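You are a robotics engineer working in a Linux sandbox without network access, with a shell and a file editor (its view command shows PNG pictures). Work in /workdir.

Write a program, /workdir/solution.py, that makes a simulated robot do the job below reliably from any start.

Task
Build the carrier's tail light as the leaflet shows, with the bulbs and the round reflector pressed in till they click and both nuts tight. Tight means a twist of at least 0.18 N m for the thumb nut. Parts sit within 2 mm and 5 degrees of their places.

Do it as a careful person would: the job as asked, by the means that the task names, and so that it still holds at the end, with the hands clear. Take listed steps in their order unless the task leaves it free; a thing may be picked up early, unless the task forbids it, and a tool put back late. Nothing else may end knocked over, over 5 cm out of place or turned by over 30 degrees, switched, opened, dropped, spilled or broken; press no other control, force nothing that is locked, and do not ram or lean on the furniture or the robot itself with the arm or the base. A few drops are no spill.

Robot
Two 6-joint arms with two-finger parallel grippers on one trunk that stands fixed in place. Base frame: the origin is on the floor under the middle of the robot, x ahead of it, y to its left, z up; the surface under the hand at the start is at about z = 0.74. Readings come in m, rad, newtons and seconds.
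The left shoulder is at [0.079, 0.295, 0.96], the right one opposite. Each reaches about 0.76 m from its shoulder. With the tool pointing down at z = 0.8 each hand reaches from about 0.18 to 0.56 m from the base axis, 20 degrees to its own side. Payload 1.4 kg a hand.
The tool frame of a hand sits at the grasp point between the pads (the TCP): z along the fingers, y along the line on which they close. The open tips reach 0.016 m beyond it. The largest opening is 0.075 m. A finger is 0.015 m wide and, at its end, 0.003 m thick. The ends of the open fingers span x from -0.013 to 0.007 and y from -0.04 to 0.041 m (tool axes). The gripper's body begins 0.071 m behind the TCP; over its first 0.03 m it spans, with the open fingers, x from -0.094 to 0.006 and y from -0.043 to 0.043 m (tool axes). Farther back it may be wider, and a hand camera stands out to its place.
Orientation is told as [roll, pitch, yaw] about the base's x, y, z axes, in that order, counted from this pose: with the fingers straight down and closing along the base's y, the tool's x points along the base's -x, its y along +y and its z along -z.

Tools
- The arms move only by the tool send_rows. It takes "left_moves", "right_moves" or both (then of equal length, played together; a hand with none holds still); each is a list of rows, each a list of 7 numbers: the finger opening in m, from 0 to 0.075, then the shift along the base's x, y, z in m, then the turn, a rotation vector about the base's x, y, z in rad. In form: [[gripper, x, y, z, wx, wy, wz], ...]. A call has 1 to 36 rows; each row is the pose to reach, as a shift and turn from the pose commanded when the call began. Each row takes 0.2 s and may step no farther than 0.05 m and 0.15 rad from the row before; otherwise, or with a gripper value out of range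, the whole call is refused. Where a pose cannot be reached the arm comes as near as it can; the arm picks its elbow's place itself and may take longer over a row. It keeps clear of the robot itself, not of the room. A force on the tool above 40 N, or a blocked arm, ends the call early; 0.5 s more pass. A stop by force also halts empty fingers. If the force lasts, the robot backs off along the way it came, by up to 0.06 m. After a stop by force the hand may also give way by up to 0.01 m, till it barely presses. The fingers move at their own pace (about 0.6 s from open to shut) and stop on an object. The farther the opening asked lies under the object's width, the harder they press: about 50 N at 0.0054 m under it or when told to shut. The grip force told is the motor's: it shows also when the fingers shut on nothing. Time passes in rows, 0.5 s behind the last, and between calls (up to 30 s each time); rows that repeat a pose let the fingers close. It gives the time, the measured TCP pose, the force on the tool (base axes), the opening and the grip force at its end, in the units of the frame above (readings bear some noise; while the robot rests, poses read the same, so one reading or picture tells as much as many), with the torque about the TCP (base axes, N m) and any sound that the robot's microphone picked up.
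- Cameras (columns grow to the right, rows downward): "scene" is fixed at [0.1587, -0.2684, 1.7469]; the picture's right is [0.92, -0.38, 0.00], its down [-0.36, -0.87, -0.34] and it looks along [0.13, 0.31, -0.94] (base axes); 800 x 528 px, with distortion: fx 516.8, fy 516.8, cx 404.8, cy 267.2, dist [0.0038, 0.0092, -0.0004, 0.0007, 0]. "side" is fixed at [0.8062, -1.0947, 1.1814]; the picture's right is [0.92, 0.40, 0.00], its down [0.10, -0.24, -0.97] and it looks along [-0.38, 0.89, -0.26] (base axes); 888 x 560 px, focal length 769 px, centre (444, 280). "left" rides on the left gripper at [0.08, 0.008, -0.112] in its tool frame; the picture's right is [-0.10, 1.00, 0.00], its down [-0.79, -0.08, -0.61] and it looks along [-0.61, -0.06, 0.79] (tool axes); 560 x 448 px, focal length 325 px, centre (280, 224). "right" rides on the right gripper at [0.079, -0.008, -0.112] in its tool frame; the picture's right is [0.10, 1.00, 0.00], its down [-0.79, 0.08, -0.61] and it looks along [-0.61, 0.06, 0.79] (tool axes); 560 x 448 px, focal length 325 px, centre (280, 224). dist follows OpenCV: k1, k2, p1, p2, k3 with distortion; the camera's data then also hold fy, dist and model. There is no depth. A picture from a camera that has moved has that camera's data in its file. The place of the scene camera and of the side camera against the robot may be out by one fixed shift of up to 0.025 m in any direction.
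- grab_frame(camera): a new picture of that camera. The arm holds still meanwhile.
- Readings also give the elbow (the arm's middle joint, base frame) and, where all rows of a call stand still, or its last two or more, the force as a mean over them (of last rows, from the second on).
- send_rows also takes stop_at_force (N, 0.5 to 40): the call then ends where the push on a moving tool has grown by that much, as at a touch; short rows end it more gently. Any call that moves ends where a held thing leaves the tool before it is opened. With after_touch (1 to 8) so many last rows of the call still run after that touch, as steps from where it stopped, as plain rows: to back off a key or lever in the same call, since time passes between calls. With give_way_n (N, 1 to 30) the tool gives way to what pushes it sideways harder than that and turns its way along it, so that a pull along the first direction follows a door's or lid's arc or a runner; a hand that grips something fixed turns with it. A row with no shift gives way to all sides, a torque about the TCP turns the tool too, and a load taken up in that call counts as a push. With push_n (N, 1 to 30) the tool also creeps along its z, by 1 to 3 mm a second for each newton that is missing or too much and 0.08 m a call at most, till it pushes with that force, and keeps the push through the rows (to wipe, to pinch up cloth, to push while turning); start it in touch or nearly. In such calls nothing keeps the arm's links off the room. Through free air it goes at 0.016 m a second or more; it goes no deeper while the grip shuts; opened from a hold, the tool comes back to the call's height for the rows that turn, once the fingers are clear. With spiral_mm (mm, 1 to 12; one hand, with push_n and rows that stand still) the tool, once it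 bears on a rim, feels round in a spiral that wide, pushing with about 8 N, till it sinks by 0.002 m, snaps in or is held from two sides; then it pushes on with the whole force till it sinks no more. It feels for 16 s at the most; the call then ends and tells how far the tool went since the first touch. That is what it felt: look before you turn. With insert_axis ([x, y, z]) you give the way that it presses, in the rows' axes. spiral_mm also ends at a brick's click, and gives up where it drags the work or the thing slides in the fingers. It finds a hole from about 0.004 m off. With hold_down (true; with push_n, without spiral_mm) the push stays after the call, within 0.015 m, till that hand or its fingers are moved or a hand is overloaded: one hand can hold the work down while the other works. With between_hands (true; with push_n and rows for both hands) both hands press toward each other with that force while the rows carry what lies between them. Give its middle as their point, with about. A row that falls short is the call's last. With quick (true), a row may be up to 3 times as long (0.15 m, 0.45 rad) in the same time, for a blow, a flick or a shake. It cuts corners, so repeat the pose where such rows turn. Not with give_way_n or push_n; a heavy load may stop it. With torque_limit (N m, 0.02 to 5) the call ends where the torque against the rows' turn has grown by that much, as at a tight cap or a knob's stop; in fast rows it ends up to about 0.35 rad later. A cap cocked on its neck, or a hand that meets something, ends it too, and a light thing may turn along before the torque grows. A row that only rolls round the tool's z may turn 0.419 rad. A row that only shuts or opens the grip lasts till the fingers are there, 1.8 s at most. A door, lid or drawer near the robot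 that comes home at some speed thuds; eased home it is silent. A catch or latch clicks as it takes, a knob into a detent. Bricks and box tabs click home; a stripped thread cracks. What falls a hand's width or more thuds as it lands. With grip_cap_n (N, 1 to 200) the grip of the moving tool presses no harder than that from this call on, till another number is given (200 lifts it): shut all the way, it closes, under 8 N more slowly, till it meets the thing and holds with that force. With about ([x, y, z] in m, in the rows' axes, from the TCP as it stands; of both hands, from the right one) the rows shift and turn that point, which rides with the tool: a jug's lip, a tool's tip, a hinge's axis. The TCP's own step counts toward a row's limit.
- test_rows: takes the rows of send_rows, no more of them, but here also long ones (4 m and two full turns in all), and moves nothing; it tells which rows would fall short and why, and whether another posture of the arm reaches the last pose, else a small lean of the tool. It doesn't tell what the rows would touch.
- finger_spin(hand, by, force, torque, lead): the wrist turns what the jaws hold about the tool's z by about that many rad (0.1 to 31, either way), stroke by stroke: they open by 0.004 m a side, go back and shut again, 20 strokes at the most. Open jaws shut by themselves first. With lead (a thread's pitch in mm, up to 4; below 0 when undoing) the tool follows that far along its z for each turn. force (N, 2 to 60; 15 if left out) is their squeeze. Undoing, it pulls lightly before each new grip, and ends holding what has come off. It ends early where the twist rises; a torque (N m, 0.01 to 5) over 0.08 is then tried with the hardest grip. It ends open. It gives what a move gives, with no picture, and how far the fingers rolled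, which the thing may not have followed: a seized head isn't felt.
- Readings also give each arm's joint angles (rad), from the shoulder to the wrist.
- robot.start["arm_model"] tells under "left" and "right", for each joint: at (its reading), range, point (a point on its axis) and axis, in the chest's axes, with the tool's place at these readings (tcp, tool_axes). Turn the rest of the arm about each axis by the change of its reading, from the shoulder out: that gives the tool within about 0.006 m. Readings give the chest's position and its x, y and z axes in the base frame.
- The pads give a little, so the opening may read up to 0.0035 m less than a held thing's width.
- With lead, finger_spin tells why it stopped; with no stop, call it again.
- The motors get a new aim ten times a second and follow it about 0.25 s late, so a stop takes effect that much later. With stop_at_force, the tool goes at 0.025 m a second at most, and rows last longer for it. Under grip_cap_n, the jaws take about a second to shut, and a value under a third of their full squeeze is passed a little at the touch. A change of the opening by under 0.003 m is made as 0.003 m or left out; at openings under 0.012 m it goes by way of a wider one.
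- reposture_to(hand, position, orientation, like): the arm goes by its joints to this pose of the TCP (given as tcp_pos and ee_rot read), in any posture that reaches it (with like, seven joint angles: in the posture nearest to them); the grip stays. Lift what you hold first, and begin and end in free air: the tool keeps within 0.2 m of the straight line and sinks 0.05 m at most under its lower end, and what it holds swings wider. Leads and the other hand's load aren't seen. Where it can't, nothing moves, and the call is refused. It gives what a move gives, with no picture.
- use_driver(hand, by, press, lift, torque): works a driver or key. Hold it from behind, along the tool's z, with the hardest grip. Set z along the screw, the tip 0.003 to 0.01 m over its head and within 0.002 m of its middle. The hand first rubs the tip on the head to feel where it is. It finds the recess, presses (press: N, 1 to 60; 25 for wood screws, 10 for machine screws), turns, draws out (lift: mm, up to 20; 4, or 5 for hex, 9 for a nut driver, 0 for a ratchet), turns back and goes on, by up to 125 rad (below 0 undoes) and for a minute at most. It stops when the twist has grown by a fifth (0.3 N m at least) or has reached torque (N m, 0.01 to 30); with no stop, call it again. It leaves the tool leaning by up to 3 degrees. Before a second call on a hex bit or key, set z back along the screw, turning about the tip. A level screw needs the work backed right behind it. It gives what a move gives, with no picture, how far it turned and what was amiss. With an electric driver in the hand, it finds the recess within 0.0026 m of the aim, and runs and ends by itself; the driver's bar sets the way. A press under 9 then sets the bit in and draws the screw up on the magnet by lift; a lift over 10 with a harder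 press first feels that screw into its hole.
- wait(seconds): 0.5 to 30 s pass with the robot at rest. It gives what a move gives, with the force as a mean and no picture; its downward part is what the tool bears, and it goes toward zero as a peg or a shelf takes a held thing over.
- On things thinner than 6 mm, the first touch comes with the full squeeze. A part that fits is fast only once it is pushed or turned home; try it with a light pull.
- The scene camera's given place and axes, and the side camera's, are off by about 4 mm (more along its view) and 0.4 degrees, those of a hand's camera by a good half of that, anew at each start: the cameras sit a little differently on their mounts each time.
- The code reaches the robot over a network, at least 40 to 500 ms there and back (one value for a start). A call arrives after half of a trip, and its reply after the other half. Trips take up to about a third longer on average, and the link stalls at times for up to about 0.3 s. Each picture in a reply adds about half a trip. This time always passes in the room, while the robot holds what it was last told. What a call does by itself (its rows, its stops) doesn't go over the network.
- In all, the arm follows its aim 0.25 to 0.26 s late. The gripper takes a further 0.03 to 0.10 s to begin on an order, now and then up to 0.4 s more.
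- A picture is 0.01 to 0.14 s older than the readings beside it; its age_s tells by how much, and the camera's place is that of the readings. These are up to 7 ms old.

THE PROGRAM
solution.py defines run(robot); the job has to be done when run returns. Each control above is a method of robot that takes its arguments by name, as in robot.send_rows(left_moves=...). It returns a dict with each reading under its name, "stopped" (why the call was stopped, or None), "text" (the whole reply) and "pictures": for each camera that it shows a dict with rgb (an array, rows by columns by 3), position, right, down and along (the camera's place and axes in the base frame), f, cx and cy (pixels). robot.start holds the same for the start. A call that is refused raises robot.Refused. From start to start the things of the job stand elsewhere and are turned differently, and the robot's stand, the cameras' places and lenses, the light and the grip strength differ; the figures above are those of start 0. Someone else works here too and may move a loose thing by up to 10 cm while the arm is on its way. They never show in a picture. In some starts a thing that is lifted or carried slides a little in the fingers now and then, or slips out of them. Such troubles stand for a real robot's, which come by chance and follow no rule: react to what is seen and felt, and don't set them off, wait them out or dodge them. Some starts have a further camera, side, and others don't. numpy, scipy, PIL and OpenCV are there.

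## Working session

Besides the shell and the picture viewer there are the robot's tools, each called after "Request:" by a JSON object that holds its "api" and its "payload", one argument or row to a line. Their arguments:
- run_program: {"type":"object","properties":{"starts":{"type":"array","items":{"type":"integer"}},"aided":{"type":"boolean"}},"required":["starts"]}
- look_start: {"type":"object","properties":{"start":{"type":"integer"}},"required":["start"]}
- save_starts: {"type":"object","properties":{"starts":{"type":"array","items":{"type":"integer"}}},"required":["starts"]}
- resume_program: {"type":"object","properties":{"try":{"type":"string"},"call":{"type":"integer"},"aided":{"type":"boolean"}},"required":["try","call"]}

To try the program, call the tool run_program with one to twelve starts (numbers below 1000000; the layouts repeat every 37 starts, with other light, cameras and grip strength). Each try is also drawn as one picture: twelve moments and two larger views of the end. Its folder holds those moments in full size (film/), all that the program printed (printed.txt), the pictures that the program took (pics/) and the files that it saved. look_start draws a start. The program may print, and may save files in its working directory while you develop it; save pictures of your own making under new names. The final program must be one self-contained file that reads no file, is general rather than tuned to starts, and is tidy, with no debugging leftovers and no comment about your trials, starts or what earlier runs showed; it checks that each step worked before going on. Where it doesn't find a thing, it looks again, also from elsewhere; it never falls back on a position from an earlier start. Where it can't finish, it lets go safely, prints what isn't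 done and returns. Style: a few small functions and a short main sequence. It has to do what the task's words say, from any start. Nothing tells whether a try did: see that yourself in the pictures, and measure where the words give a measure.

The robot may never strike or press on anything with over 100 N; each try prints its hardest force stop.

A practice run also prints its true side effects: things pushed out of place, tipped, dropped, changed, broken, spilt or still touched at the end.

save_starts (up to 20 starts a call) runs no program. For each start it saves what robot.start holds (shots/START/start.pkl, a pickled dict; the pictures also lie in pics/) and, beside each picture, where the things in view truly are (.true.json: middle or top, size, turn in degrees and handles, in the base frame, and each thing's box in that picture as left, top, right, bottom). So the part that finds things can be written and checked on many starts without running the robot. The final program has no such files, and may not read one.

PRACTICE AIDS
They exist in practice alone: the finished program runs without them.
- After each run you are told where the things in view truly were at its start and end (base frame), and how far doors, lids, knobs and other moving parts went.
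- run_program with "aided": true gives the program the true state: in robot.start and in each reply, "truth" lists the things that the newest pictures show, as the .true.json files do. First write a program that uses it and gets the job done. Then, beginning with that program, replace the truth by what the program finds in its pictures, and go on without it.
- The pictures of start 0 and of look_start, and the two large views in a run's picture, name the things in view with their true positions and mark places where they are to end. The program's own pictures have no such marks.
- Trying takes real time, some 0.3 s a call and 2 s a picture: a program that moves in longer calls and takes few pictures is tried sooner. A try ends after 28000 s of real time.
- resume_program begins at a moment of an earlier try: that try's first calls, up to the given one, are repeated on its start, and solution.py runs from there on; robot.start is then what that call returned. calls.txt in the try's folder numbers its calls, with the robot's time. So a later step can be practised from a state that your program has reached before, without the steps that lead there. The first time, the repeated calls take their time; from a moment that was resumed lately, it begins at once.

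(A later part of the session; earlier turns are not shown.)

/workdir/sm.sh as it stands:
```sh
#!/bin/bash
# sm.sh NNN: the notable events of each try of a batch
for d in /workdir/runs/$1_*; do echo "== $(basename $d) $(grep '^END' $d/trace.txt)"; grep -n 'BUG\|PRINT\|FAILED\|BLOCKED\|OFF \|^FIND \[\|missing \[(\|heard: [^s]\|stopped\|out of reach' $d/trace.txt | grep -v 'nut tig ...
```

Request:
{"api": "run_program", "payload": {
  "starts": [53,17,18,21,22,23,24,25,28,30],
  "aided": true
}}

```text
start 53: the program ran to its end; ended at 2866 s after 1604 calls; force stops 0; side effects: none; picture: runs/032_start53/film.png
truly, at the start (base frame, m): reflector cup middle [0.597, 0.233, 0.76], turned 71.0 degrees; orange lens middle [0.326, 0.059, 0.773], turned -40.0 degrees; reflector cup middle [0.596, 0.16, 0.76], turned -25.0 degrees; red lens middle [0.325, -0.052, 0.773], turned 6.0 degrees; reflector cup middle [0.33, 0.137, 0.76], turned 43.0 degrees; red lens middle [0.335, -0.234, 0.773], turned -93.0 degrees; reflector cup middle [0.491, 0.154, 0.76], turned -90.0 degrees; white lens middle [0.298, -0.397, 0.773], turned -139.0 degrees; reflector cup middle [0.427, 0.164, 0.76], turned 13.0 degrees; red lens middle [0.313, 0.215, 0.773], turned -46.0 degrees; lens bezel middle [0.57, -0.08, 0.763], turned -90.0 degrees; push-fit bulb middle [0.629, -0.363, 0.749], turned -25.0 degrees; push-fit bulb middle [0.5, -0.348, 0.767], turned -90.0 degrees; push-fit bulb middle [0.641, -0.246, 0.749], turned -52.0 degrees; push-fit bulb middle [0.316, -0.128, 0.758], turned 53.0 degrees; push-fit bulb middle [0.35, -0.176, 0.758], turned -91.0 degrees
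truly, at the end (base frame, m): reflector cup middle [0.473, -0.08, 0.78], turned 38.0 degrees; orange lens middle [0.474, 0.032, 0.787], turned 90.0 degrees; reflector cup middle [0.474, -0.135, 0.78], turned -55.0 degrees; red lens middle [0.474, -0.08, 0.787], turned -88.0 degrees; reflector cup middle [0.473, -0.192, 0.78], turned -37.0 degrees; red lens middle [0.473, -0.191, 0.787], turned -84.0 degrees; reflector cup middle [0.473, -0.024, 0.78], turned -134.0 degrees; white lens middle [0.473, -0.136, 0.787], turned -34.0 degrees; reflector cup middle [0.474, 0.032, 0.78], turned -116.0 degrees; red lens middle [0.474, -0.023, 0.787], turned 174.0 degrees; lens bezel middle [0.474, -0.079, 0.77], turned -90.0 degrees; push-fit bulb middle [0.473, 0.032, 0.787], turned 16.0 degrees; push-fit bulb middle [0.473, -0.192, 0.787], turned -78.0 degrees; push-fit bulb middle [0.473, -0.024, 0.787], turned 126.0 degrees; push-fit bulb middle [0.473, -0.08, 0.787], turned -34.0 degrees; thumb nut middle [0.474, 0.088, 0.784], turned -66.0 degrees
trying again: the bulb sits wrong in the hand
trying again: the bulb sits wrong in the hand
nut tightened with 0.35 N m
nut tightened with 0.39 N m
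the tail light is built

start 17: the program ran to its end; ended at 2672 s after 1795 calls; force stops 0; side effects: none; picture: runs/032_start17/film.png
truly, at the start (base frame, m): reflector cup middle [0.64, 0.202, 0.751], turned 129.0 degrees; orange lens middle [0.299, 0.158, 0.773], turned 153.0 degrees; reflector cup middle [0.496, 0.242, 0.76], turned 176.0 degrees; red lens middle [0.229, 0.018, 0.773], turned -90.0 degrees; reflector cup middle [0.229, 0.209, 0.76], turned -165.0 degrees; red lens middle [0.209, -0.418, 0.772], turned 107.0 degrees; reflector cup middle [0.387, 0.195, 0.76], turned -54.0 degrees; white lens middle [0.209, -0.192, 0.773], turned 78.0 degrees; reflector cup middle [0.318, 0.263, 0.757], turned -15.0 degrees; red lens middle [0.234, -0.059, 0.773], turned 104.0 degrees; lens bezel middle [0.47, -0.08, 0.763], turned -90.0 degrees; push-fit bulb middle [0.547, -0.289, 0.749], turned 7.0 degrees; push-fit bulb middle [0.538, -0.373, 0.749], turned 35.0 degrees; push-fit bulb middle [0.566, -0.347, 0.749], turned 131.0 degrees; push-fit bulb middle [0.286, -0.434, 0.75], turned -89.0 degrees; push-fit bulb middle [0.212, -0.31, 0.758], turned 16.0 degrees
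truly, at the end (base frame, m): reflector cup middle [0.373, -0.136, 0.78], turned 80.0 degrees; orange lens middle [0.374, 0.032, 0.787], turned 142.0 degrees; reflector cup middle [0.374, -0.08, 0.78], turned 136.0 degrees; red lens middle [0.374, -0.024, 0.787], turned -60.0 degrees; reflector cup middle [0.374, 0.032, 0.78], turned -126.0 degrees; red lens middle [0.374, -0.192, 0.787], turned -125.0 degrees; reflector cup middle [0.374, -0.024, 0.78], turned -175.0 degrees; white lens middle [0.373, -0.136, 0.787], turned 98.0 degrees; reflector cup middle [0.373, -0.192, 0.78], turned -158.0 degrees; red lens middle [0.374, -0.08, 0.787], turned 112.0 degrees; lens bezel middle [0.373, -0.079, 0.77], turned -90.0 degrees; push-fit bulb middle [0.373, -0.136, 0.787], turned -24.0 degrees; push-fit bulb middle [0.373, -0.192, 0.787], turned 107.0 degrees; push-fit bulb middle [0.373, -0.08, 0.787], turned -105.0 degrees; push-fit bulb middle [0.373, 0.032, 0.787], turned 26.0 degrees; push-fit bulb middle [0.373, -0.024, 0.787], turned -33.0 degrees
trying again: the bulb did not click
trying again: the bulb does not go into its seat
trying again: a pose was out of reach
trying again: the lens is not where it was
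nut tightened with 0.41 N m
nut tightened with 0.37 N m
the tail light is built

start 18: the program ran to its end; ended at 2430 s after 1499 calls; force stops 0; side effects: none; picture: runs/032_start18/film.png
truly, at the start (base frame, m): reflector cup middle [0.411, 0.289, 0.76], turned 122.0 degrees; orange lens middle [0.229, 0.152, 0.773], turned -90.0 degrees; reflector cup middle [0.524, 0.239, 0.755], turned 51.0 degrees; red lens middle [0.206, -0.032, 0.773], turned 30.0 degrees; reflector cup middle [0.243, 0.312, 0.756], turned 166.0 degrees; red lens middle [0.229, -0.212, 0.773], turned -90.0 degrees; reflector cup middle [0.371, 0.226, 0.76], turned -102.0 degrees; white lens middle [0.229, -0.128, 0.773], turned -90.0 degrees; reflector cup middle [0.315, 0.311, 0.756], turned -10.0 degrees; red lens middle [0.288, 0.224, 0.773], turned 178.0 degrees; lens bezel middle [0.47, -0.03, 0.763], turned -90.0 degrees; push-fit bulb middle [0.549, -0.337, 0.749], turned 34.0 degrees; push-fit bulb middle [0.549, -0.299, 0.75], turned 170.0 degrees; push-fit bulb middle [0.4, -0.34, 0.767], turned -90.0 degrees; push-fit bulb middle [0.195, -0.275, 0.758], turned 12.0 degrees; push-fit bulb middle [0.345, -0.319, 0.767], turned -90.0 degrees
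truly, at the end (base frame, m): reflector cup middle [0.374, 0.082, 0.78], turned 82.0 degrees; orange lens middle [0.374, 0.082, 0.787], turned -128.0 degrees; reflector cup middle [0.373, -0.03, 0.78], turned 10.0 degrees; red lens middle [0.373, -0.03, 0.787], turned 105.0 degrees; red lens middle [0.373, -0.142, 0.787], turned -37.0 degrees; reflector cup middle [0.373, 0.026, 0.78], turned -132.0 degrees; white lens middle [0.373, -0.086, 0.787], turned -96.0 degrees; red lens middle [0.374, 0.026, 0.787], turned 157.0 degrees; lens bezel middle [0.373, -0.031, 0.77], turned -90.0 degrees; push-fit bulb middle [0.373, -0.03, 0.787], turned 76.0 degrees; push-fit bulb middle [0.373, 0.082, 0.787], turned 109.0 degrees; push-fit bulb middle [0.374, -0.142, 0.787], turned -59.0 degrees; push-fit bulb middle [0.373, -0.086, 0.787], turned -51.0 degrees; thumb nut middle [0.373, 0.138, 0.784], turned -31.0 degrees; thumb nut middle [0.374, -0.198, 0.784], turned -60.0 degrees; round reflex reflector middle [0.316, -0.03, 0.765], turned -178.0 degrees
trying again: the bezel sits wrong in the hand
trying again: stopped in row 4 (right hand): the held thing left the tool; the commanded pose is now the measured one
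nut tightened with 0.34 N m
nut tightened with 0.52 N m
the tail light is built

start 21: the program ran to its end; ended at 2441 s after 1702 calls; force stops 0; side effects: none; picture: runs/032_start21/film.png
truly, at the start (base frame, m): reflector cup middle [0.634, 0.409, 0.751], turned 140.0 degrees; orange lens middle [0.292, 0.298, 0.773], turned -73.0 degrees; reflector cup middle [0.563, 0.354, 0.76], turned -90.0 degrees; red lens middle [0.328, 0.122, 0.773], turned -160.0 degrees; reflector cup middle [0.491, 0.422, 0.76], turned -90.0 degrees; red lens middle [0.344, 0.02, 0.773], turned 25.0 degrees; reflector cup middle [0.387, 0.442, 0.76], turned 17.0 degrees; white lens middle [0.307, -0.164, 0.773], turned 158.0 degrees; reflector cup middle [0.396, 0.344, 0.76], turned 10.0 degrees; red lens middle [0.294, 0.216, 0.773], turned -80.0 degrees; lens bezel middle [0.57, 0.12, 0.763], turned -90.0 degrees; push-fit bulb middle [0.539, -0.126, 0.758], turned -33.0 degrees; push-fit bulb middle [0.645, -0.144, 0.749], turned -136.0 degrees; push-fit bulb middle [0.5, -0.19, 0.767], turned -90.0 degrees; push-fit bulb middle [0.347, -0.051, 0.759], turned -23.0 degrees; push-fit bulb middle [0.392, -0.096, 0.758], turned 77.0 degrees
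truly, at the end (base frame, m): reflector cup middle [0.473, 0.009, 0.78], turned 86.0 degrees; orange lens middle [0.474, 0.233, 0.787], turned -86.0 degrees; reflector cup middle [0.473, 0.064, 0.78], turned -91.0 degrees; red lens middle [0.473, 0.121, 0.787], turned 140.0 degrees; reflector cup middle [0.474, 0.12, 0.78], turned -129.0 degrees; red lens middle [0.473, 0.009, 0.787], turned 156.0 degrees; reflector cup middle [0.474, 0.176, 0.78], turned -21.0 degrees; white lens middle [0.473, 0.065, 0.787], turned -171.0 degrees; reflector cup middle [0.474, 0.233, 0.78], turned -11.0 degrees; red lens middle [0.473, 0.177, 0.787], turned -130.0 degrees; lens bezel middle [0.474, 0.12, 0.77], turned -90.0 degrees; push-fit bulb middle [0.473, 0.177, 0.787], turned -58.0 degrees; push-fit bulb middle [0.473, 0.121, 0.787], turned 125.0 degrees; push-fit bulb middle [0.473, 0.009, 0.787], turned -57.0 degrees; push-fit bulb middle [0.473, 0.065, 0.787], turned -47.0 degrees; push-fit bulb middle [0.473, 0.233, 0.787], turned 68.0 degrees
trying again: the bulb sits wrong in the hand
nut tightened with 0.34 N m
nut tightened with 0.39 N m
the tail light is built

start 22: the program ran to its end; ended at 2339 s after 1691 calls; force stops 0; side effects: none; picture: runs/032_start22/film.png
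truly, at the start (base frame, m): reflector cup middle [0.519, 0.393, 0.756], turned 152.0 degrees; orange lens middle [0.227, 0.414, 0.77], turned -90.0 degrees; reflector cup middle [0.444, 0.286, 0.76], turned 2.0 degrees; red lens middle [0.219, 0.154, 0.773], turned 68.0 degrees; reflector cup middle [0.391, 0.372, 0.76], turned -90.0 degrees; red lens middle [0.251, -0.132, 0.773], turned 100.0 degrees; reflector cup middle [0.391, 0.304, 0.76], turned -90.0 degrees; white lens middle [0.229, -0.028, 0.773], turned -90.0 degrees; reflector cup middle [0.309, 0.32, 0.76], turned -52.0 degrees; red lens middle [0.238, 0.3, 0.773], turned 72.0 degrees; lens bezel middle [0.47, 0.07, 0.763], turned -90.0 degrees; push-fit bulb middle [0.4, -0.156, 0.767], turned -90.0 degrees; push-fit bulb middle [0.54, -0.196, 0.749], turned -144.0 degrees; push-fit bulb middle [0.426, -0.223, 0.758], turned -65.0 degrees; push-fit bulb middle [0.188, 0.086, 0.758], turned 122.0 degrees; push-fit bulb middle [0.222, -0.194, 0.758], turned -80.0 degrees
truly, at the end (base frame, m): reflector cup middle [0.373, -0.042, 0.78], turned 93.0 degrees; orange lens middle [0.374, 0.182, 0.787], turned -85.0 degrees; reflector cup middle [0.374, 0.014, 0.78], turned -5.0 degrees; red lens middle [0.374, 0.126, 0.787], turned 76.0 degrees; reflector cup middle [0.374, 0.182, 0.78], turned -119.0 degrees; red lens middle [0.373, -0.042, 0.787], turned 100.0 degrees; reflector cup middle [0.373, 0.126, 0.78], turned -121.0 degrees; white lens middle [0.373, 0.014, 0.787], turned -133.0 degrees; reflector cup middle [0.373, 0.07, 0.78], turned -92.0 degrees; red lens middle [0.373, 0.07, 0.787], turned 11.0 degrees; lens bezel middle [0.374, 0.07, 0.77], turned -90.0 degrees; push-fit bulb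 middle [0.373, -0.042, 0.787], turned -71.0 degrees; push-fit bulb middle [0.373, 0.126, 0.787], turned 70.0 degrees; push-fit bulb middle [0.373, 0.07, 0.787], turned -116.0 degrees; push-fit bulb middle [0.373, 0.014, 0.787], turned 64.0 degrees; push-fit bulb middle [0.373, 0.182, 0.787], turned 106.0 degrees
trying again: a pose was out of reach
trying again: a pose was out of reach
trying again: a pose was out of reach
trying again: stopped in row 14 (right hand): the held thing left the tool; the commanded pose is now the measured one
trying again: stopped in row 1 (right hand): the held thing left the tool; the commanded pose is now the measured one
nut tightened with 0.35 N m
nut tightened with 0.36 N m
the tail light is built

start 23: the program ran to its end; ended at 3033 s after 2087 calls; force stops 0; side effects: none; picture: runs/032_start23/film.png
truly, at the start (base frame, m): reflector cup middle [0.601, 0.371, 0.76], turned -145.0 degrees; orange lens middle [0.317, 0.255, 0.773], turned -23.0 degrees; reflector cup middle [0.619, 0.287, 0.757], turned 85.0 degrees; red lens middle [0.295, 0.136, 0.773], turned 26.0 degrees; reflector cup middle [0.441, 0.384, 0.76], turned -92.0 degrees; red lens middle [0.303, -0.062, 0.773], turned 0.0 degrees; reflector cup middle [0.491, 0.304, 0.76], turned -90.0 degrees; white lens middle [0.338, 0.032, 0.773], turned -23.0 degrees; reflector cup middle [0.428, 0.297, 0.76], turned -14.0 degrees; red lens middle [0.322, 0.412, 0.77], turned -30.0 degrees; lens bezel middle [0.57, 0.07, 0.763], turned -90.0 degrees; push-fit bulb middle [0.5, -0.156, 0.767], turned -90.0 degrees; push-fit bulb middle [0.53, -0.193, 0.758], turned -27.0 degrees; push-fit bulb middle [0.635, -0.203, 0.749], turned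 -131.0 degrees; push-fit bulb middle [0.333, -0.145, 0.758], turned 94.0 degrees; push-fit bulb middle [0.404, -0.282, 0.75], turned 32.0 degrees
truly, at the end (base frame, m): reflector cup middle [0.473, 0.014, 0.78], turned 166.0 degrees; orange lens middle [0.474, 0.182, 0.787], turned 42.0 degrees; reflector cup middle [0.474, -0.042, 0.78], turned -170.0 degrees; red lens middle [0.474, 0.07, 0.787], turned 148.0 degrees; reflector cup middle [0.473, 0.07, 0.78], turned -24.0 degrees; red lens middle [0.474, 0.126, 0.787], turned 34.0 degrees; reflector cup middle [0.474, 0.125, 0.78], turned -111.0 degrees; white lens middle [0.474, 0.014, 0.787], turned 49.0 degrees; reflector cup middle [0.474, 0.182, 0.78], turned -3.0 degrees; red lens middle [0.474, -0.042, 0.787], turned -126.0 degrees; lens bezel middle [0.474, 0.071, 0.77], turned -90.0 degrees; push-fit bulb middle [0.473, -0.042, 0.787], turned -78.0 degrees; push-fit bulb middle [0.473, 0.014, 0.787], turned -36.0 degrees; push-fit bulb middle [0.473, 0.07, 0.787], turned -60.0 degrees; push-fit bulb middle [0.473, 0.182, 0.787], turned 174.0 degrees; push-fit bulb middle [0.473, 0.126, 0.787], turned 145.0 degrees
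trying again: the bulb did not click
trying again: the bulb does not go into its seat
trying again: the bulb did not click
nut tightened with 0.35 N m
nut tightened with 0.34 N m
the tail light is built

start 24: the program ran to its end; ended at 2868 s after 1720 calls; force stops 0; side effects: none; picture: runs/032_start24/film.png
truly, at the start (base frame, m): reflector cup middle [0.574, 0.27, 0.755], turned 45.0 degrees; orange lens middle [0.27, 0.142, 0.773], turned 76.0 degrees; reflector cup middle [0.513, 0.204, 0.76], turned -90.0 degrees; red lens middle [0.288, -0.036, 0.773], turned -82.0 degrees; reflector cup middle [0.395, 0.314, 0.755], turned 96.0 degrees; red lens middle [0.264, -0.27, 0.773], turned -140.0 degrees; reflector cup middle [0.389, 0.197, 0.76], turned -66.0 degrees; white lens middle [0.26, -0.131, 0.773], turned -168.0 degrees; reflector cup middle [0.283, 0.055, 0.76], turned -14.0 degrees; red lens middle [0.261, 0.265, 0.773], turned -3.0 degrees; lens bezel middle [0.52, -0.03, 0.763], turned -90.0 degrees; push-fit bulb middle [0.45, -0.256, 0.767], turned -90.0 degrees; push-fit bulb middle [0.537, -0.301, 0.758], turned 4.0 degrees; push-fit bulb middle [0.494, -0.312, 0.758], turned -96.0 degrees; push-fit bulb middle [0.372, -0.251, 0.758], turned 89.0 degrees; push-fit bulb middle [0.332, -0.415, 0.75], turned -68.0 degrees
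truly, at the end (base frame, m): reflector cup middle [0.423, -0.029, 0.78], turned 1.0 degrees; orange lens middle [0.424, 0.082, 0.787], turned 155.0 degrees; reflector cup middle [0.423, -0.085, 0.78], turned -127.0 degrees; red lens middle [0.423, -0.03, 0.787], turned -33.0 degrees; red lens middle [0.423, -0.142, 0.787], turned -121.0 degrees; white lens middle [0.423, -0.086, 0.787], turned -128.0 degrees; red lens middle [0.424, 0.026, 0.787], turned 56.0 degrees; lens bezel middle [0.423, -0.03, 0.77], turned -90.0 degrees; push-fit bulb middle [0.423, -0.141, 0.787], turned -74.0 degrees; push-fit bulb middle [0.423, 0.027, 0.787], turned -158.0 degrees; push-fit bulb middle [0.423, 0.083, 0.787], turned 164.0 degrees; push-fit bulb middle [0.423, -0.029, 0.787], turned 67.0 degrees; push-fit bulb middle [0.423, -0.085, 0.787], turned 17.0 degrees; thumb nut middle [0.423, -0.197, 0.784], turned 89.0 degrees; thumb nut middle [0.424, 0.139, 0.784], turned 158.0 degrees; round reflex reflector middle [0.366, -0.029, 0.765], turned 22.0 degrees
trying again: the cup does not go into its seat
nut tightened with 0.40 N m
nut tightened with 0.35 N m
the tail light is built

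start 25: the program ran to its end; ended at 2233 s after 1702 calls; force stops 0; side effects: none; picture: runs/032_start25/film.png
truly, at the start (base frame, m): reflector cup middle [0.647, 0.254, 0.751], turned -64.0 degrees; orange lens middle [0.287, 0.25, 0.773], turned -149.0 degrees; reflector cup middle [0.56, 0.345, 0.757], turned 134.0 degrees; red lens middle [0.279, 0.118, 0.773], turned -90.0 degrees; reflector cup middle [0.441, 0.322, 0.76], turned -90.0 degrees; red lens middle [0.256, 0.023, 0.773], turned -105.0 degrees; reflector cup middle [0.385, 0.243, 0.76], turned -23.0 degrees; white lens middle [0.279, -0.078, 0.773], turned -90.0 degrees; reflector cup middle [0.369, 0.322, 0.76], turned -90.0 degrees; red lens middle [0.305, 0.331, 0.773], turned 17.0 degrees; lens bezel middle [0.52, 0.02, 0.763], turned -90.0 degrees; push-fit bulb middle [0.619, -0.259, 0.75], turned -25.0 degrees; push-fit bulb middle [0.45, -0.248, 0.767], turned -90.0 degrees; push-fit bulb middle [0.492, -0.287, 0.758], turned -79.0 degrees; push-fit bulb middle [0.295, -0.33, 0.749], turned -22.0 degrees; push-fit bulb middle [0.319, -0.173, 0.758], turned -22.0 degrees
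truly, at the end (base frame, m): reflector cup middle [0.423, -0.092, 0.78], turned -85.0 degrees; orange lens middle [0.424, 0.132, 0.787], turned 139.0 degrees; reflector cup middle [0.423, -0.036, 0.78], turned 22.0 degrees; red lens middle [0.423, 0.02, 0.787], turned -140.0 degrees; reflector cup middle [0.424, 0.02, 0.78], turned 169.0 degrees; red lens middle [0.423, 0.076, 0.787], turned -73.0 degrees; reflector cup middle [0.423, 0.077, 0.78], turned -44.0 degrees; white lens middle [0.424, -0.035, 0.787], turned -20.0 degrees; reflector cup middle [0.424, 0.133, 0.78], turned -121.0 degrees; red lens middle [0.424, -0.091, 0.787], turned -91.0 degrees; lens bezel middle [0.423, 0.021, 0.77], turned -90.0 degrees; push-fit bulb middle [0.423, 0.021, 0.787], turned 18.0 degrees; push-fit bulb middle [0.423, -0.091, 0.787], turned -62.0 degrees; push-fit bulb middle [0.424, 0.133, 0.787], turned -106.0 degrees; push-fit bulb middle [0.423, -0.035, 0.787], turned -159.0 degrees; push-fit bulb middle [0.424, 0.077, 0.787], turned -86.0 degrees
trying again: the bulb did not click
trying again: the bulb does not go into its seat
trying again: the fingers met something over the bulb
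nut tightened with 0.38 N m
nut tightened with 0.38 N m
the tail light is built

start 28: the program ran to its end; ended at 2832 s after 1684 calls; force stops 0; side effects: none; picture: runs/032_start28/film.png
truly, at the start (base frame, m): reflector cup middle [0.463, 0.372, 0.76], turned -90.0 degrees; orange lens middle [0.209, 0.261, 0.773], turned -100.0 degrees; reflector cup middle [0.522, 0.294, 0.756], turned 82.0 degrees; red lens middle [0.218, 0.136, 0.773], turned 109.0 degrees; reflector cup middle [0.363, 0.382, 0.76], turned -155.0 degrees; red lens middle [0.198, -0.107, 0.773], turned -80.0 degrees; reflector cup middle [0.391, 0.304, 0.76], turned -90.0 degrees; white lens middle [0.249, -0.033, 0.773], turned 101.0 degrees; reflector cup middle [0.305, 0.312, 0.76], turned 8.0 degrees; red lens middle [0.211, 0.341, 0.773], turned 113.0 degrees; lens bezel middle [0.47, 0.07, 0.763], turned -90.0 degrees; push-fit bulb middle [0.521, -0.065, 0.749], turned -101.0 degrees; push-fit bulb middle [0.4, -0.198, 0.767], turned -90.0 degrees; push-fit bulb middle [0.544, -0.193, 0.749], turned -71.0 degrees; push-fit bulb middle [0.183, -0.024, 0.758], turned 148.0 degrees; push-fit bulb middle [0.226, -0.165, 0.758], turned 24.0 degrees
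truly, at the end (base frame, m): reflector cup middle [0.374, 0.183, 0.78], turned -119.0 degrees; orange lens middle [0.374, 0.182, 0.787], turned -140.0 degrees; reflector cup middle [0.374, -0.042, 0.78], turned 31.0 degrees; red lens middle [0.373, 0.07, 0.787], turned 53.0 degrees; reflector cup middle [0.373, 0.07, 0.78], turned 165.0 degrees; red lens middle [0.373, -0.041, 0.787], turned -135.0 degrees; reflector cup middle [0.373, 0.126, 0.78], turned -120.0 degrees; white lens middle [0.373, 0.014, 0.787], turned 159.0 degrees; reflector cup middle [0.373, 0.014, 0.78], turned -33.0 degrees; red lens middle [0.373, 0.126, 0.787], turned 61.0 degrees; lens bezel middle [0.373, 0.071, 0.77], turned -90.0 degrees; push-fit bulb middle [0.373, 0.126, 0.787], turned 111.0 degrees; push-fit bulb middle [0.373, -0.042, 0.787], turned -70.0 degrees; push-fit bulb middle [0.373, 0.182, 0.787], turned -123.0 degrees; push-fit bulb middle [0.373, 0.07, 0.787], turned 113.0 degrees; push-fit bulb middle [0.373, 0.014, 0.787], turned -178.0 degrees
trying again: a pose was out of reach
trying again: a pose was out of reach
trying again: the bezel sits wrong in the hand
nut tightened with 0.38 N m
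nut tightened with 0.41 N m
the tail light is built

start 30: the program ran to its end; ended at 981 s after 627 calls; force stops 0; side effects: none; picture: runs/032_start30/film.png
truly, at the start (base frame, m): reflector cup middle [0.724, 0.253, 0.751], turned -118.0 degrees; orange lens middle [0.329, 0.152, 0.773], turned -90.0 degrees; reflector cup middle [0.525, 0.213, 0.76], turned -158.0 degrees; red lens middle [0.33, -0.038, 0.773], turned 128.0 degrees; reflector cup middle [0.491, 0.272, 0.76], turned -90.0 degrees; red lens middle [0.324, -0.383, 0.769], turned -153.0 degrees; reflector cup middle [0.449, 0.219, 0.76], turned 100.0 degrees; white lens middle [0.316, -0.142, 0.773], turned 7.0 degrees; reflector cup middle [0.419, 0.272, 0.76], turned -90.0 degrees; red lens middle [0.344, 0.259, 0.773], turned 57.0 degrees; lens bezel middle [0.57, -0.03, 0.763], turned -90.0 degrees; push-fit bulb middle [0.5, -0.256, 0.767], turned -90.0 degrees; push-fit bulb middle [0.5, -0.298, 0.767], turned -90.0 degrees; push-fit bulb middle [0.631, -0.27, 0.749], turned 12.0 degrees; push-fit bulb middle [0.462, -0.249, 0.758], turned -34.0 degrees; push-fit bulb middle [0.369, -0.237, 0.758], turned -154.0 degrees
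truly, at the end (base frame, m): reflector cup middle [0.724, 0.253, 0.751], turned -118.0 degrees; orange lens middle [0.329, 0.152, 0.773], turned -90.0 degrees; reflector cup middle [0.473, -0.086, 0.78], turned 161.0 degrees; red lens middle [0.33, -0.038, 0.773], turned 128.0 degrees; reflector cup middle [0.473, -0.03, 0.78], turned -130.0 degrees; red lens middle [0.324, -0.383, 0.769], turned -153.0 degrees; reflector cup middle [0.474, 0.082, 0.78], turned 40.0 degrees; white lens middle [0.316, -0.142, 0.773], turned 7.0 degrees; reflector cup middle [0.473, 0.026, 0.78], turned -11.0 degrees; red lens middle [0.344, 0.259, 0.773], turned 57.0 degrees; lens bezel middle [0.57, -0.03, 0.763], turned -90.0 degrees; push-fit bulb middle [0.5, -0.256, 0.767], turned -90.0 degrees; push-fit bulb middle [0.5, -0.298, 0.767], turned -90.0 degrees; push-fit bulb middle [0.631, -0.27, 0.749], turned 12.0 degrees; push-fit bulb middle [0.463, -0.247, 0.759], turned 49.0 degrees; push-fit bulb middle [0.369, -0.239, 0.759], turned -67.0 degrees
trying again: the cup is out of reach
trying again: the cup is out of reach
trying again: the cup is out of reach
trying again: the cup is out of reach
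trying again: the cup is out of reach
trying again: the cup is out of reach
trying again: the cup is out of reach
trying again: the cup is out of reach
trying again: the cup is out of reach
trying again: the cup is out of reach
trying again: the cup is out of reach
not done: cup, bulb, bulb, bulb, bulb, bulb, lens, lens, lens, lens, lens, bezel, nut, nut, reflector
```

```bash
cd /workdir
./sm.sh 032 150 22; ls runs/032_start18 runs/032_start18/film
```

```text
== 032_start17 END calls 1795 cpu 132 real 3407 MB 341
268:   in hand cup[9.9 -0.0 19.3] ax(-31.5 -0.1) moved [-0.4 -0.1 -0.1] belief 0.22 OFF 3.3 mid [263.2 281.2 772.2] tilt 2 ['cup[266.0 281.0 774.0] t0
295:   touched down from [0.2 -0.5 7.8] miss [0.9 -1.4 5.4] BLOCKED
505:PRINT trying again: the bulb did not click
663:   in hand bulb[-25.1 -0.1 25.4] ax(57.4 -0.3) moved [0.2 0.0 0.1] belief 0.33 OFF 3.2 mid [-102.7 -170.6 780.1] tilt 10 ['bulb[-102.0 -171.0 777.
1018:PRINT trying again: the bulb does not go into its seat
1164:   EXAMINE FAILED bulb white [-183.2 9.4 745.8] tilt 93 belief 0.00 moved 13.7 []
1171:   EXAMINE FAILED bulb white [27.8 -309.2 766.2] tilt 0 belief 0.22 moved 1.2 []
1176:   EXAMINE FAILED bulb white [-32.5 -257.6 756.5] tilt 84 belief 0.00 moved 15.4 []
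1181:   EXAMINE FAILED bulb white [-47.3 -15.9 761.1] tilt 91 belief 0.20 moved 7.5 []
1221: #977 1343s send_r r n13 [-144.0 22.0 -101.5]  tcp[198.1 -107.8 858.6] F[-0.2 -0.1  1.1] T0.06 w74.9/0 right hand out of reach, approached as far
1222:PRINT trying again: a pose was out of reach
1269:   EXAMINE FAILED bulb white [-179.3 11.8 748.5] tilt 94 belief 0.00 moved 15.0 []
1274:   EXAMINE FAILED bulb white [-26.8 -246.4 766.3] tilt 0 belief 0.24 moved 1.0 []
1279:   EXAMINE FAILED bulb white [-55.0 6.2 756.9] tilt 88 belief 0.00 moved 20.4 []
1284:   EXAMINE FAILED bulb white [22.4 -298.3 767.4] tilt 84 belief 0.18 moved 11.4 []
1289:   EXAMINE FAILED bulb white [-27.2 -288.2 766.8] tilt 0 belief 0.21 moved 0.4 []
1332:   EXAMINE FAILED bulb white [-183.2 21.6 747.1] tilt 89 belief 0.00 moved 14.4 []
1337:   EXAMINE FAILED bulb white [-181.8 -37.2 748.9] tilt 87 belief 0.00 moved 9.7 []
1342:   EXAMINE FAILED bulb white [-179.1 -6.2 748.8] tilt 90 belief 0.00 moved 9.9 []
1347:   EXAMINE FAILED bulb white [27.6 -225.0 766.1] tilt 0 belief 0.26 moved 1.4 []
1352:   EXAMINE FAILED bulb white [28.7 -268.0 766.4] tilt 0 belief 0.18 moved 1.7 []
1353:FOUND missing [('bulb', 'white')]
== 032_start18 END calls 1499 cpu 113 real 3284 MB 317
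496:   in hand bulb[-29.1 -0.2 13.3] ax(89.5 0.2) moved [0.2 -0.0 0.1] belief 0.36 OFF 2.8 mid [-80.4 -209.8 771.6] tilt 91 ['bulb[-81.0 -212.0 770.0]
541:   in hand bulb[-24.4 -0.2 26.5] ax(55.0 0.9) moved [0.4 0.3 0.1] belief 0.48 OFF 3.2 mid [177.3 -305.7 784.5] tilt 90 ['bulb[179.0 -308.0 783.0] 
1239:PRINT trying again: the bezel sits wrong in the hand
1385: #1072 1566s send_r r n4 [-65.8 84.2 19.3]  tcp[375.0 -202.7 830.6] F[-1.2  0.2 -0.1] T0.00 w0.4/0 stopped in row 4 (right hand): the held thing 
1386:PRINT trying again: stopped in row 4 (right hand): the held thing left the tool; the commanded pose is now the measured one
1388:FIND [4.6 -171.0 814.2]
1881:PRINT the tail light is built
== 032_start21 END calls 1702 cpu 120 real 3367 MB 321
301:   touched down from [-0.6 -0.2 4.7] miss [-0.6 0.0 3.5] BLOCKED
394:   in hand bulb[-2.6 -0.2 37.8] ax(4.3 0.5) moved [0.0 -0.1 0.1] belief 0.43 OFF 2.8 mid [2.3 -109.2 825.5] tilt 1 ['bulb[1.0 -109.0 823.0] t2 z[0
409:   in hand bulb[-2.6 -0.2 37.8] ax(4.3 0.5) moved [-0.0 0.1 -0.0] belief 0.23 OFF 3.0 mid [0.4 -112.9 796.6] tilt 1 ['bulb[-1.0 -113.0 794.0] t2 z
496:   EXAMINE FAILED bulb white [-99.1 111.3 758.6] tilt 90 belief 0.02 moved 12.7 []
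497:FIND [-99.2 119.8 768.1]
653:PRINT trying again: the bulb sits wrong in the hand
1506:   in hand bezel[-1.7 -0.1 15.7] ax(18.2 -0.8) moved [0.4 -0.2 0.3] belief 0.48 OFF 2.8 mid [95.6 0.2 788.0] tilt 1 ['bezel[94.0 1.0 786.0] t1 z[
2091:PRINT the tail light is built
== 032_start22 END calls 1691 cpu 137 real 3168 MB 311
233:   EXAMINE FAILED cup chrome [83.0 225.8 766.3] tilt 69 belief 0.11 moved 16.7 []
234:FIND [71.1 215.9 760.2]
333:   in hand cup[7.5 0.2 25.0] ax(-26.4 0.0) moved [0.1 0.3 0.3] belief 0.44 OFF 2.7 mid [-0.5 -111.4 804.6] tilt 1 ['cup[1.0 -113.0 803.0] t3 z[0.7
922: #723 891s send_r l n7 [-27.5 -49.2 -50.3]  tcp[204.0 97.3 811.3] F[ 3.3 -1.  -0.3] T-0.06 w25.9/0 left hand out of reach, approached as far as th
923:PRINT trying again: a pose was out of reach
932: #729 905s send_r l n7 [-29.7 -51.0 -48.9]  tcp[203.8 98.8 808.8] F[ 0.2 -0.1  0.9] T-0.03 w25.6/0 left hand out of reach, approached as far as th
933:PRINT trying again: a pose was out of reach
942: #735 919s send_r l n7 [-28.7 -50.4 -48.7]  tcp[203.4 97.1 806.9] F[-0.8  0.4  0. ] T-0.02 w26.2/0 left hand out of reach, approached as far as th
943:PRINT trying again: a pose was out of reach
1746: #1389 1818s send_r r n14 [4.2 -1.7 5.0]  tcp[374.2 -75.0 812.5] F[-1.2 -0.3  0.7] T0.00 w0.0/9 stopped in row 14 (right hand): the held thing le
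1747:PRINT trying again: stopped in row 14 (right hand): the held thing left the tool; the commanded pose is now the measured one
1748: #1390 1819s send_r r n3 [2.5 1.2 32.9]  tcp[371.0 -75.9 812.4] F[ 0.1 -0.4 -0.1] T-0.01 w0.0/9 stopped in row 1 (right hand): the held thing lef
1749:PRINT trying again: stopped in row 1 (right hand): the held thing left the tool; the commanded pose is now the measured one
2102:PRINT the tail light is built
== 032_start23 END calls 2087 cpu 162 real 3761 MB 360
648:   in hand bulb[21.1 -0.4 28.9] ax(-59.9 0.2) moved [-0.3 -0.4 0.1] belief 0.36 OFF 2.9 mid [-68.6 -351.2 775.8] tilt 90 ['bulb[-68.0 -351.0 773.0
916:PRINT trying again: the bulb did not click
1163:PRINT trying again: the bulb does not go into its seat
1257:PRINT trying again: the bulb did not click
1305:   EXAMINE FAILED bulb white [-243.6 96.9 750.7] tilt 91 belief 0.04 moved 9.5 []
1310:   EXAMINE FAILED bulb white [-226.4 88.6 748.3] tilt 91 belief 0.15 moved 11.0 []
1316:   EXAMINE FAILED bulb white [213.0 100.5 750.4] tilt 91 belief 0.26 moved 5.9 []
1321:   EXAMINE FAILED bulb white [-182.8 20.5 753.2] tilt 80 belief 0.00 moved 1.7 []
1366:   EXAMINE FAILED bulb white [-247.1 74.5 748.5] tilt 90 belief 0.07 moved 13.1 []
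1371:   EXAMINE FAILED bulb white [-183.3 20.4 755.0] tilt 84 belief 0.21 moved 1.2 []
1378:FOUND bulb[209.4 98.0 749.0] missing [('bulb', 'white')]
1383:   EXAMINE FAILED bulb white [209.4 96.8 748.7] tilt 90 belief 0.32 moved 1.2 []
1384:FIND [209.4 98.0 749.0]
1398:   EXAMINE FAILED bulb white [191.0 197.1 748.3] tilt 87 belief 0.18 moved 7.2 []
1403:   EXAMINE FAILED bulb white [210.3 86.2 752.4] tilt 89 belief 0.24 moved 8.6 []
1408:   EXAMINE FAILED bulb white [233.6 -38.3 749.8] tilt 93 belief 0.18 moved 4.9 []
1413:   EXAMINE FAILED bulb white [205.4 164.2 750.5] tilt 89 belief 0.20 moved 13.2 []
1456:   EXAMINE FAILED bulb white [208.2 99.1 748.8] tilt 90 belief 0.33 moved 4.9 []
1461:   EXAMINE FAILED bulb white [-183.7 -9.8 759.3] tilt 93 belief 0.20 moved 12.6 []
1466:   EXAMINE FAILED bulb white [203.7 157.6 750.5] tilt 88 belief 0.24 moved 7.3 []
1471:   EXAMINE FAILED bulb white [-223.7 -115.1 740.4] tilt 88 belief 0.21 moved 7.3 []
1519:   EXAMINE FAILED bulb white [-241.8 79.5 749.2] tilt 92 belief 0.08 moved 3.7 []
== 032_start24 END calls 1720 cpu 104 real 3835 MB 309
261:   in hand cup[0.2 -0.2 28.1] ax(-7.3 -0.4) moved [0.2 -0.1 1.9] belief 0.24 OFF 3.4 mid [2.3 -57.2 807.5] tilt 2 ['cup[-0.0 -57.0 810.0] t15 z[0.
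269:   in hand cup[0.2 -0.5 28.1] ax(-7.5 -0.3) moved [-0.0 -0.2 0.0] belief 0.21 OFF 3.3 mid [0.3 -55.8 793.6] tilt 2 ['cup[-2.0 -56.0 796.0] t16 z[0
285:   in hand cup[0.2 -0.6 28.1] ax(-7.7 -0.2) moved [-0.0 -0.1 0.0] belief 0.21 OFF 3.0 mid [0.3 -55.6 794.3] tilt 2 ['cup[-2.0 -55.0 796.0] t15 z[0
307:   in hand cup[0.2 -0.7 28.1] ax(-7.9 -0.1) moved [-0.0 -0.1 0.0] belief 0.21 OFF 3.6 mid [0.4 -55.7 795.4] tilt 2 ['cup[-2.0 -55.0 798.0] t15 z[0
329:   in hand cup[0.3 -0.9 28.1] ax(-8.0 0.0) moved [0.0 -0.1 0.0] belief 0.23 OFF 3.5 mid [0.4 -56.2 795.5] tilt 2 ['cup[-2.0 -56.0 798.0] t14 z[0.7
355:   in hand cup[0.5 -0.8 28.2] ax(-7.9 0.2) moved [0.2 0.1 0.1] belief 0.20 OFF 3.0 mid [0.2 -55.5 794.0] tilt 1 ['cup[-2.0 -55.0 796.0] t12 z[0.78
378:PRINT trying again: the cup does not go into its seat
381:   in hand cup[0.8 -0.4 28.7] ax(-8.4 0.2) moved [0.2 0.4 0.5] belief 0.30 OFF 3.7 mid [-2.2 -58.7 791.8] tilt 2 ['cup[-4.0 -58.0 795.0] t11 z[0.7
384:   in hand cup[0.7 -0.0 28.6] ax(-8.3 0.1) moved [-0.0 0.4 -0.0] belief 0.28 OFF 3.9 mid [-114.1 78.0 771.7] tilt 0 ['cup[-116.0 77.0 775.0] t9 z[
439:   in hand cup[12.2 0.1 19.7] ax(-41.3 -0.5) moved [0.2 -0.0 -0.0] belief 0.34 OFF 2.9 mid [-1.2 2.8 807.9] tilt 0 ['cup[1.0 1.0 807.0] t0 z[0.796
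634:   in hand cup[4.0 0.6 25.7] ax(-5.2 -1.1) moved [-0.1 -0.1 -0.1] belief 0.33 OFF 3.1 mid [-0.8 -55.7 790.0] tilt 1 ['cup[-0.0 -55.0 793.0] t4 z[0
1026:   touched down from [0.4 0.1 7.5] miss [-0.3 -0.7 8.2] BLOCKED
2131:PRINT the tail light is built
== 032_start25 END calls 1702 cpu 128 real 3014 MB 343
422:PRINT trying again: the bulb did not click
503:PRINT trying again: the bulb does not go into its seat
964:PRINT trying again: the fingers met something over the bulb
1144:   EXAMINE FAILED bulb white [201.1 66.2 749.2] tilt 91 belief 0.27 moved 5.1 []
1152:   EXAMINE FAILED bulb white [26.2 -308.8 766.6] tilt 0 belief 0.13 moved 2.0 []
1157:   EXAMINE FAILED bulb white [-28.7 -289.9 767.4] tilt 1 belief 0.17 moved 0.9 []
1162:   EXAMINE FAILED bulb white [-29.2 -246.0 767.2] tilt 0 belief 0.11 moved 1.9 []
1205:   EXAMINE FAILED bulb white [-185.6 50.3 756.6] tilt 86 belief 0.22 moved 4.5 []
1210:   EXAMINE FAILED bulb white [22.7 -256.2 767.0] tilt 83 belief 0.07 moved 11.9 []
1215:   EXAMINE FAILED bulb white [-183.6 -56.2 754.7] tilt 86 belief 0.24 moved 3.3 []
1216:FOUND missing [('bulb', 'white')]
2098:PRINT the tail light is built
== 032_start28 END calls 1684 cpu 134 real 3637 MB 308
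116:   in hand cup[-0.7 -0.1 25.7] ax(-1.7 0.6) moved [0.4 0.0 0.3] belief 0.22 OFF 2.8 mid [5.4 111.1 811.6] tilt 14 ['cup[3.0 111.0 813.0] t1 z[0.80
119:   in hand cup[-0.0 -0.2 27.8] ax(-4.3 0.7) moved [0.1 -0.0 2.1] belief 0.29 OFF 4.5 mid [0.4 111.1 805.1] tilt 2 ['cup[-2.0 111.0 809.0] t14 z[0.
135:   in hand cup[0.1 -0.2 27.8] ax(-4.5 0.7) moved [0.0 -0.0 0.0] belief 0.33 OFF 4.1 mid [-0.6 112.1 792.7] tilt 3 ['cup[-3.0 112.0 796.0] t14 z[0.
152:   in hand cup[0.1 -0.2 27.8] ax(-4.7 0.8) moved [0.0 -0.0 -0.0] belief 0.34 OFF 4.6 mid [0.1 112.3 794.9] tilt 3 ['cup[-2.0 112.0 799.0] t14 z[0.
306:   in hand cup[-0.2 -0.1 26.0] ax(-2.5 0.0) moved [0.0 -0.1 -0.2] belief 0.25 OFF 2.9 mid [5.0 -2.8 810.5] tilt 11 ['cup[4.0 -2.0 813.0] t0 z[0.80
1017: #789 1214s send_r l n16 [-64.8 -500.1 -187.3]  tcp[196.3 -25.7 807.2] F[ 3.1 -0.7 -1.1] T-0.07 w25.9/0 left hand out of reach, approached as far
1018:PRINT trying again: a pose was out of reach
1028: #796 1232s send_r r n15 [-64.6 436.5 -193.1]  tcp[196.9 -35.3 832.3] F[-0.9 -0.4  0.3] T0.07 w26.8/0 right hand out of reach, approached as far 
1029:PRINT trying again: a pose was out of reach
1332:   EXAMINE FAILED lens red [-167.7 284.2 775.2] tilt 91 belief 0.08 moved 14.6 ['lens[-131.0 269.0 773.0] t0 z[0.749, 0.797]']
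1333:FIND [-162.0 271.0 772.8]
1551:PRINT trying again: the bezel sits wrong in the hand
2127:PRINT the tail light is built
== 032_start30 END calls 627 cpu 113 real 1041 MB 354
302:PRINT trying again: the cup is out of reach
310:PRINT trying again: the cup is out of reach
316:   EXAMINE FAILED cup chrome [252.1 285.0 756.8] tilt 22 belief 0.21 moved 4.1 ['cup[251.0 283.0 751.0] t0 z[0.74, 0.762]']
317:FIND [255.9 285.8 755.8]
335:PRINT trying again: the cup is out of reach
341:   EXAMINE FAILED cup chrome [249.2 282.0 751.5] tilt 1 belief 0.24 moved 0.3 ['cup[251.0 283.0 751.0] t0 z[0.74, 0.762]']
342:FIND [249.3 282.1 751.3]
359:PRINT trying again: the cup is out of reach
365:   EXAMINE FAILED cup chrome [251.2 282.7 750.6] tilt 1 belief 0.25 moved 0.6 ['cup[251.0 283.0 751.0] t0 z[0.74, 0.762]']
366:FIND [250.6 283.0 750.7]
387:   EXAMINE FAILED cup chrome [253.6 285.1 756.6] tilt 22 belief 0.23 moved 1.6 ['cup[251.0 283.0 751.0] t0 z[0.74, 0.762]']
388:FIND [254.9 285.2 755.8]
406:PRINT trying again: the cup is out of reach
412:   EXAMINE FAILED cup chrome [250.7 282.9 750.6] tilt 1 belief 0.24 moved 0.3 ['cup[251.0 283.0 751.0] t0 z[0.74, 0.762]']
413:FIND [250.9 282.8 750.6]
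428:   EXAMINE FAILED cup chrome [249.3 282.3 751.4] tilt 1 belief 0.24 moved 1.8 ['cup[251.0 283.0 751.0] t0 z[0.74, 0.762]']
429:FIND [251.1 282.6 751.2]
446:PRINT trying again: the cup is out of reach
452:   EXAMINE FAILED cup chrome [254.8 285.5 756.4] tilt 21 belief 0.24 moved 7.8 ['cup[251.0 283.0 751.0] t0 z[0.74, 0.762]']
453:FIND [250.1 282.3 751.1]
470:PRINT trying again: the cup is out of reach
476:   EXAMINE FAILED cup chrome [250.5 282.6 751.1] tilt 1 belief 0.24 moved 1.4 ['cup[251.0 283.0 751.0] t0 z[0.74, 0.762]']
== 032_start53 END calls 1604 cpu 109 real 3683 MB 308
499:   in hand bulb[-18.8 -0.2 35.3] ax(39.0 -0.4) moved [-0.1 -0.2 0.0] belief 0.40 OFF 3.0 mid [-151.6 -239.8 776.9] tilt 1 ['bulb[-152.0 -240.0 774
519:   touched down from [-0.4 0.1 3.3] miss [-0.4 0.2 3.2] BLOCKED
547:PRINT trying again: the bulb sits wrong in the hand
572:   EXAMINE FAILED bulb white [-128.4 -101.8 758.5] tilt 90 belief 0.02 moved 7.9 []
573:FIND [-123.1 -95.9 758.9]
850:   in hand bulb[22.3 -0.6 28.7] ax(-57.3 0.9) moved [0.2 -0.1 -0.1] belief 0.34 OFF 3.1 mid [-92.1 209.7 778.5] tilt 1 ['bulb[-95.0 209.0 778.0] t
974:PRINT trying again: the bulb sits wrong in the hand
1451:   touched down from [0.4 -0.0 37.9] [-0.1 -0.0 37.0] miss [1.4 0.1 5.8] [0.7 0.1 4.5] BLOCKED
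1975:PRINT the tail light is built
runs/032_start18:
calls.txt
ck
film
film.png
lags.txt
pics
printed.txt
solution.py
trace.txt
views

runs/032_start18/film:
00_0s.png
01_42s.png
02_131s.png
03_214s.png
04_331s.png
05_626s.png
06_774s.png
07_1071s.png
08_1318s.png
09_1624s.png
10_2220s.png
11_2430s.png
```

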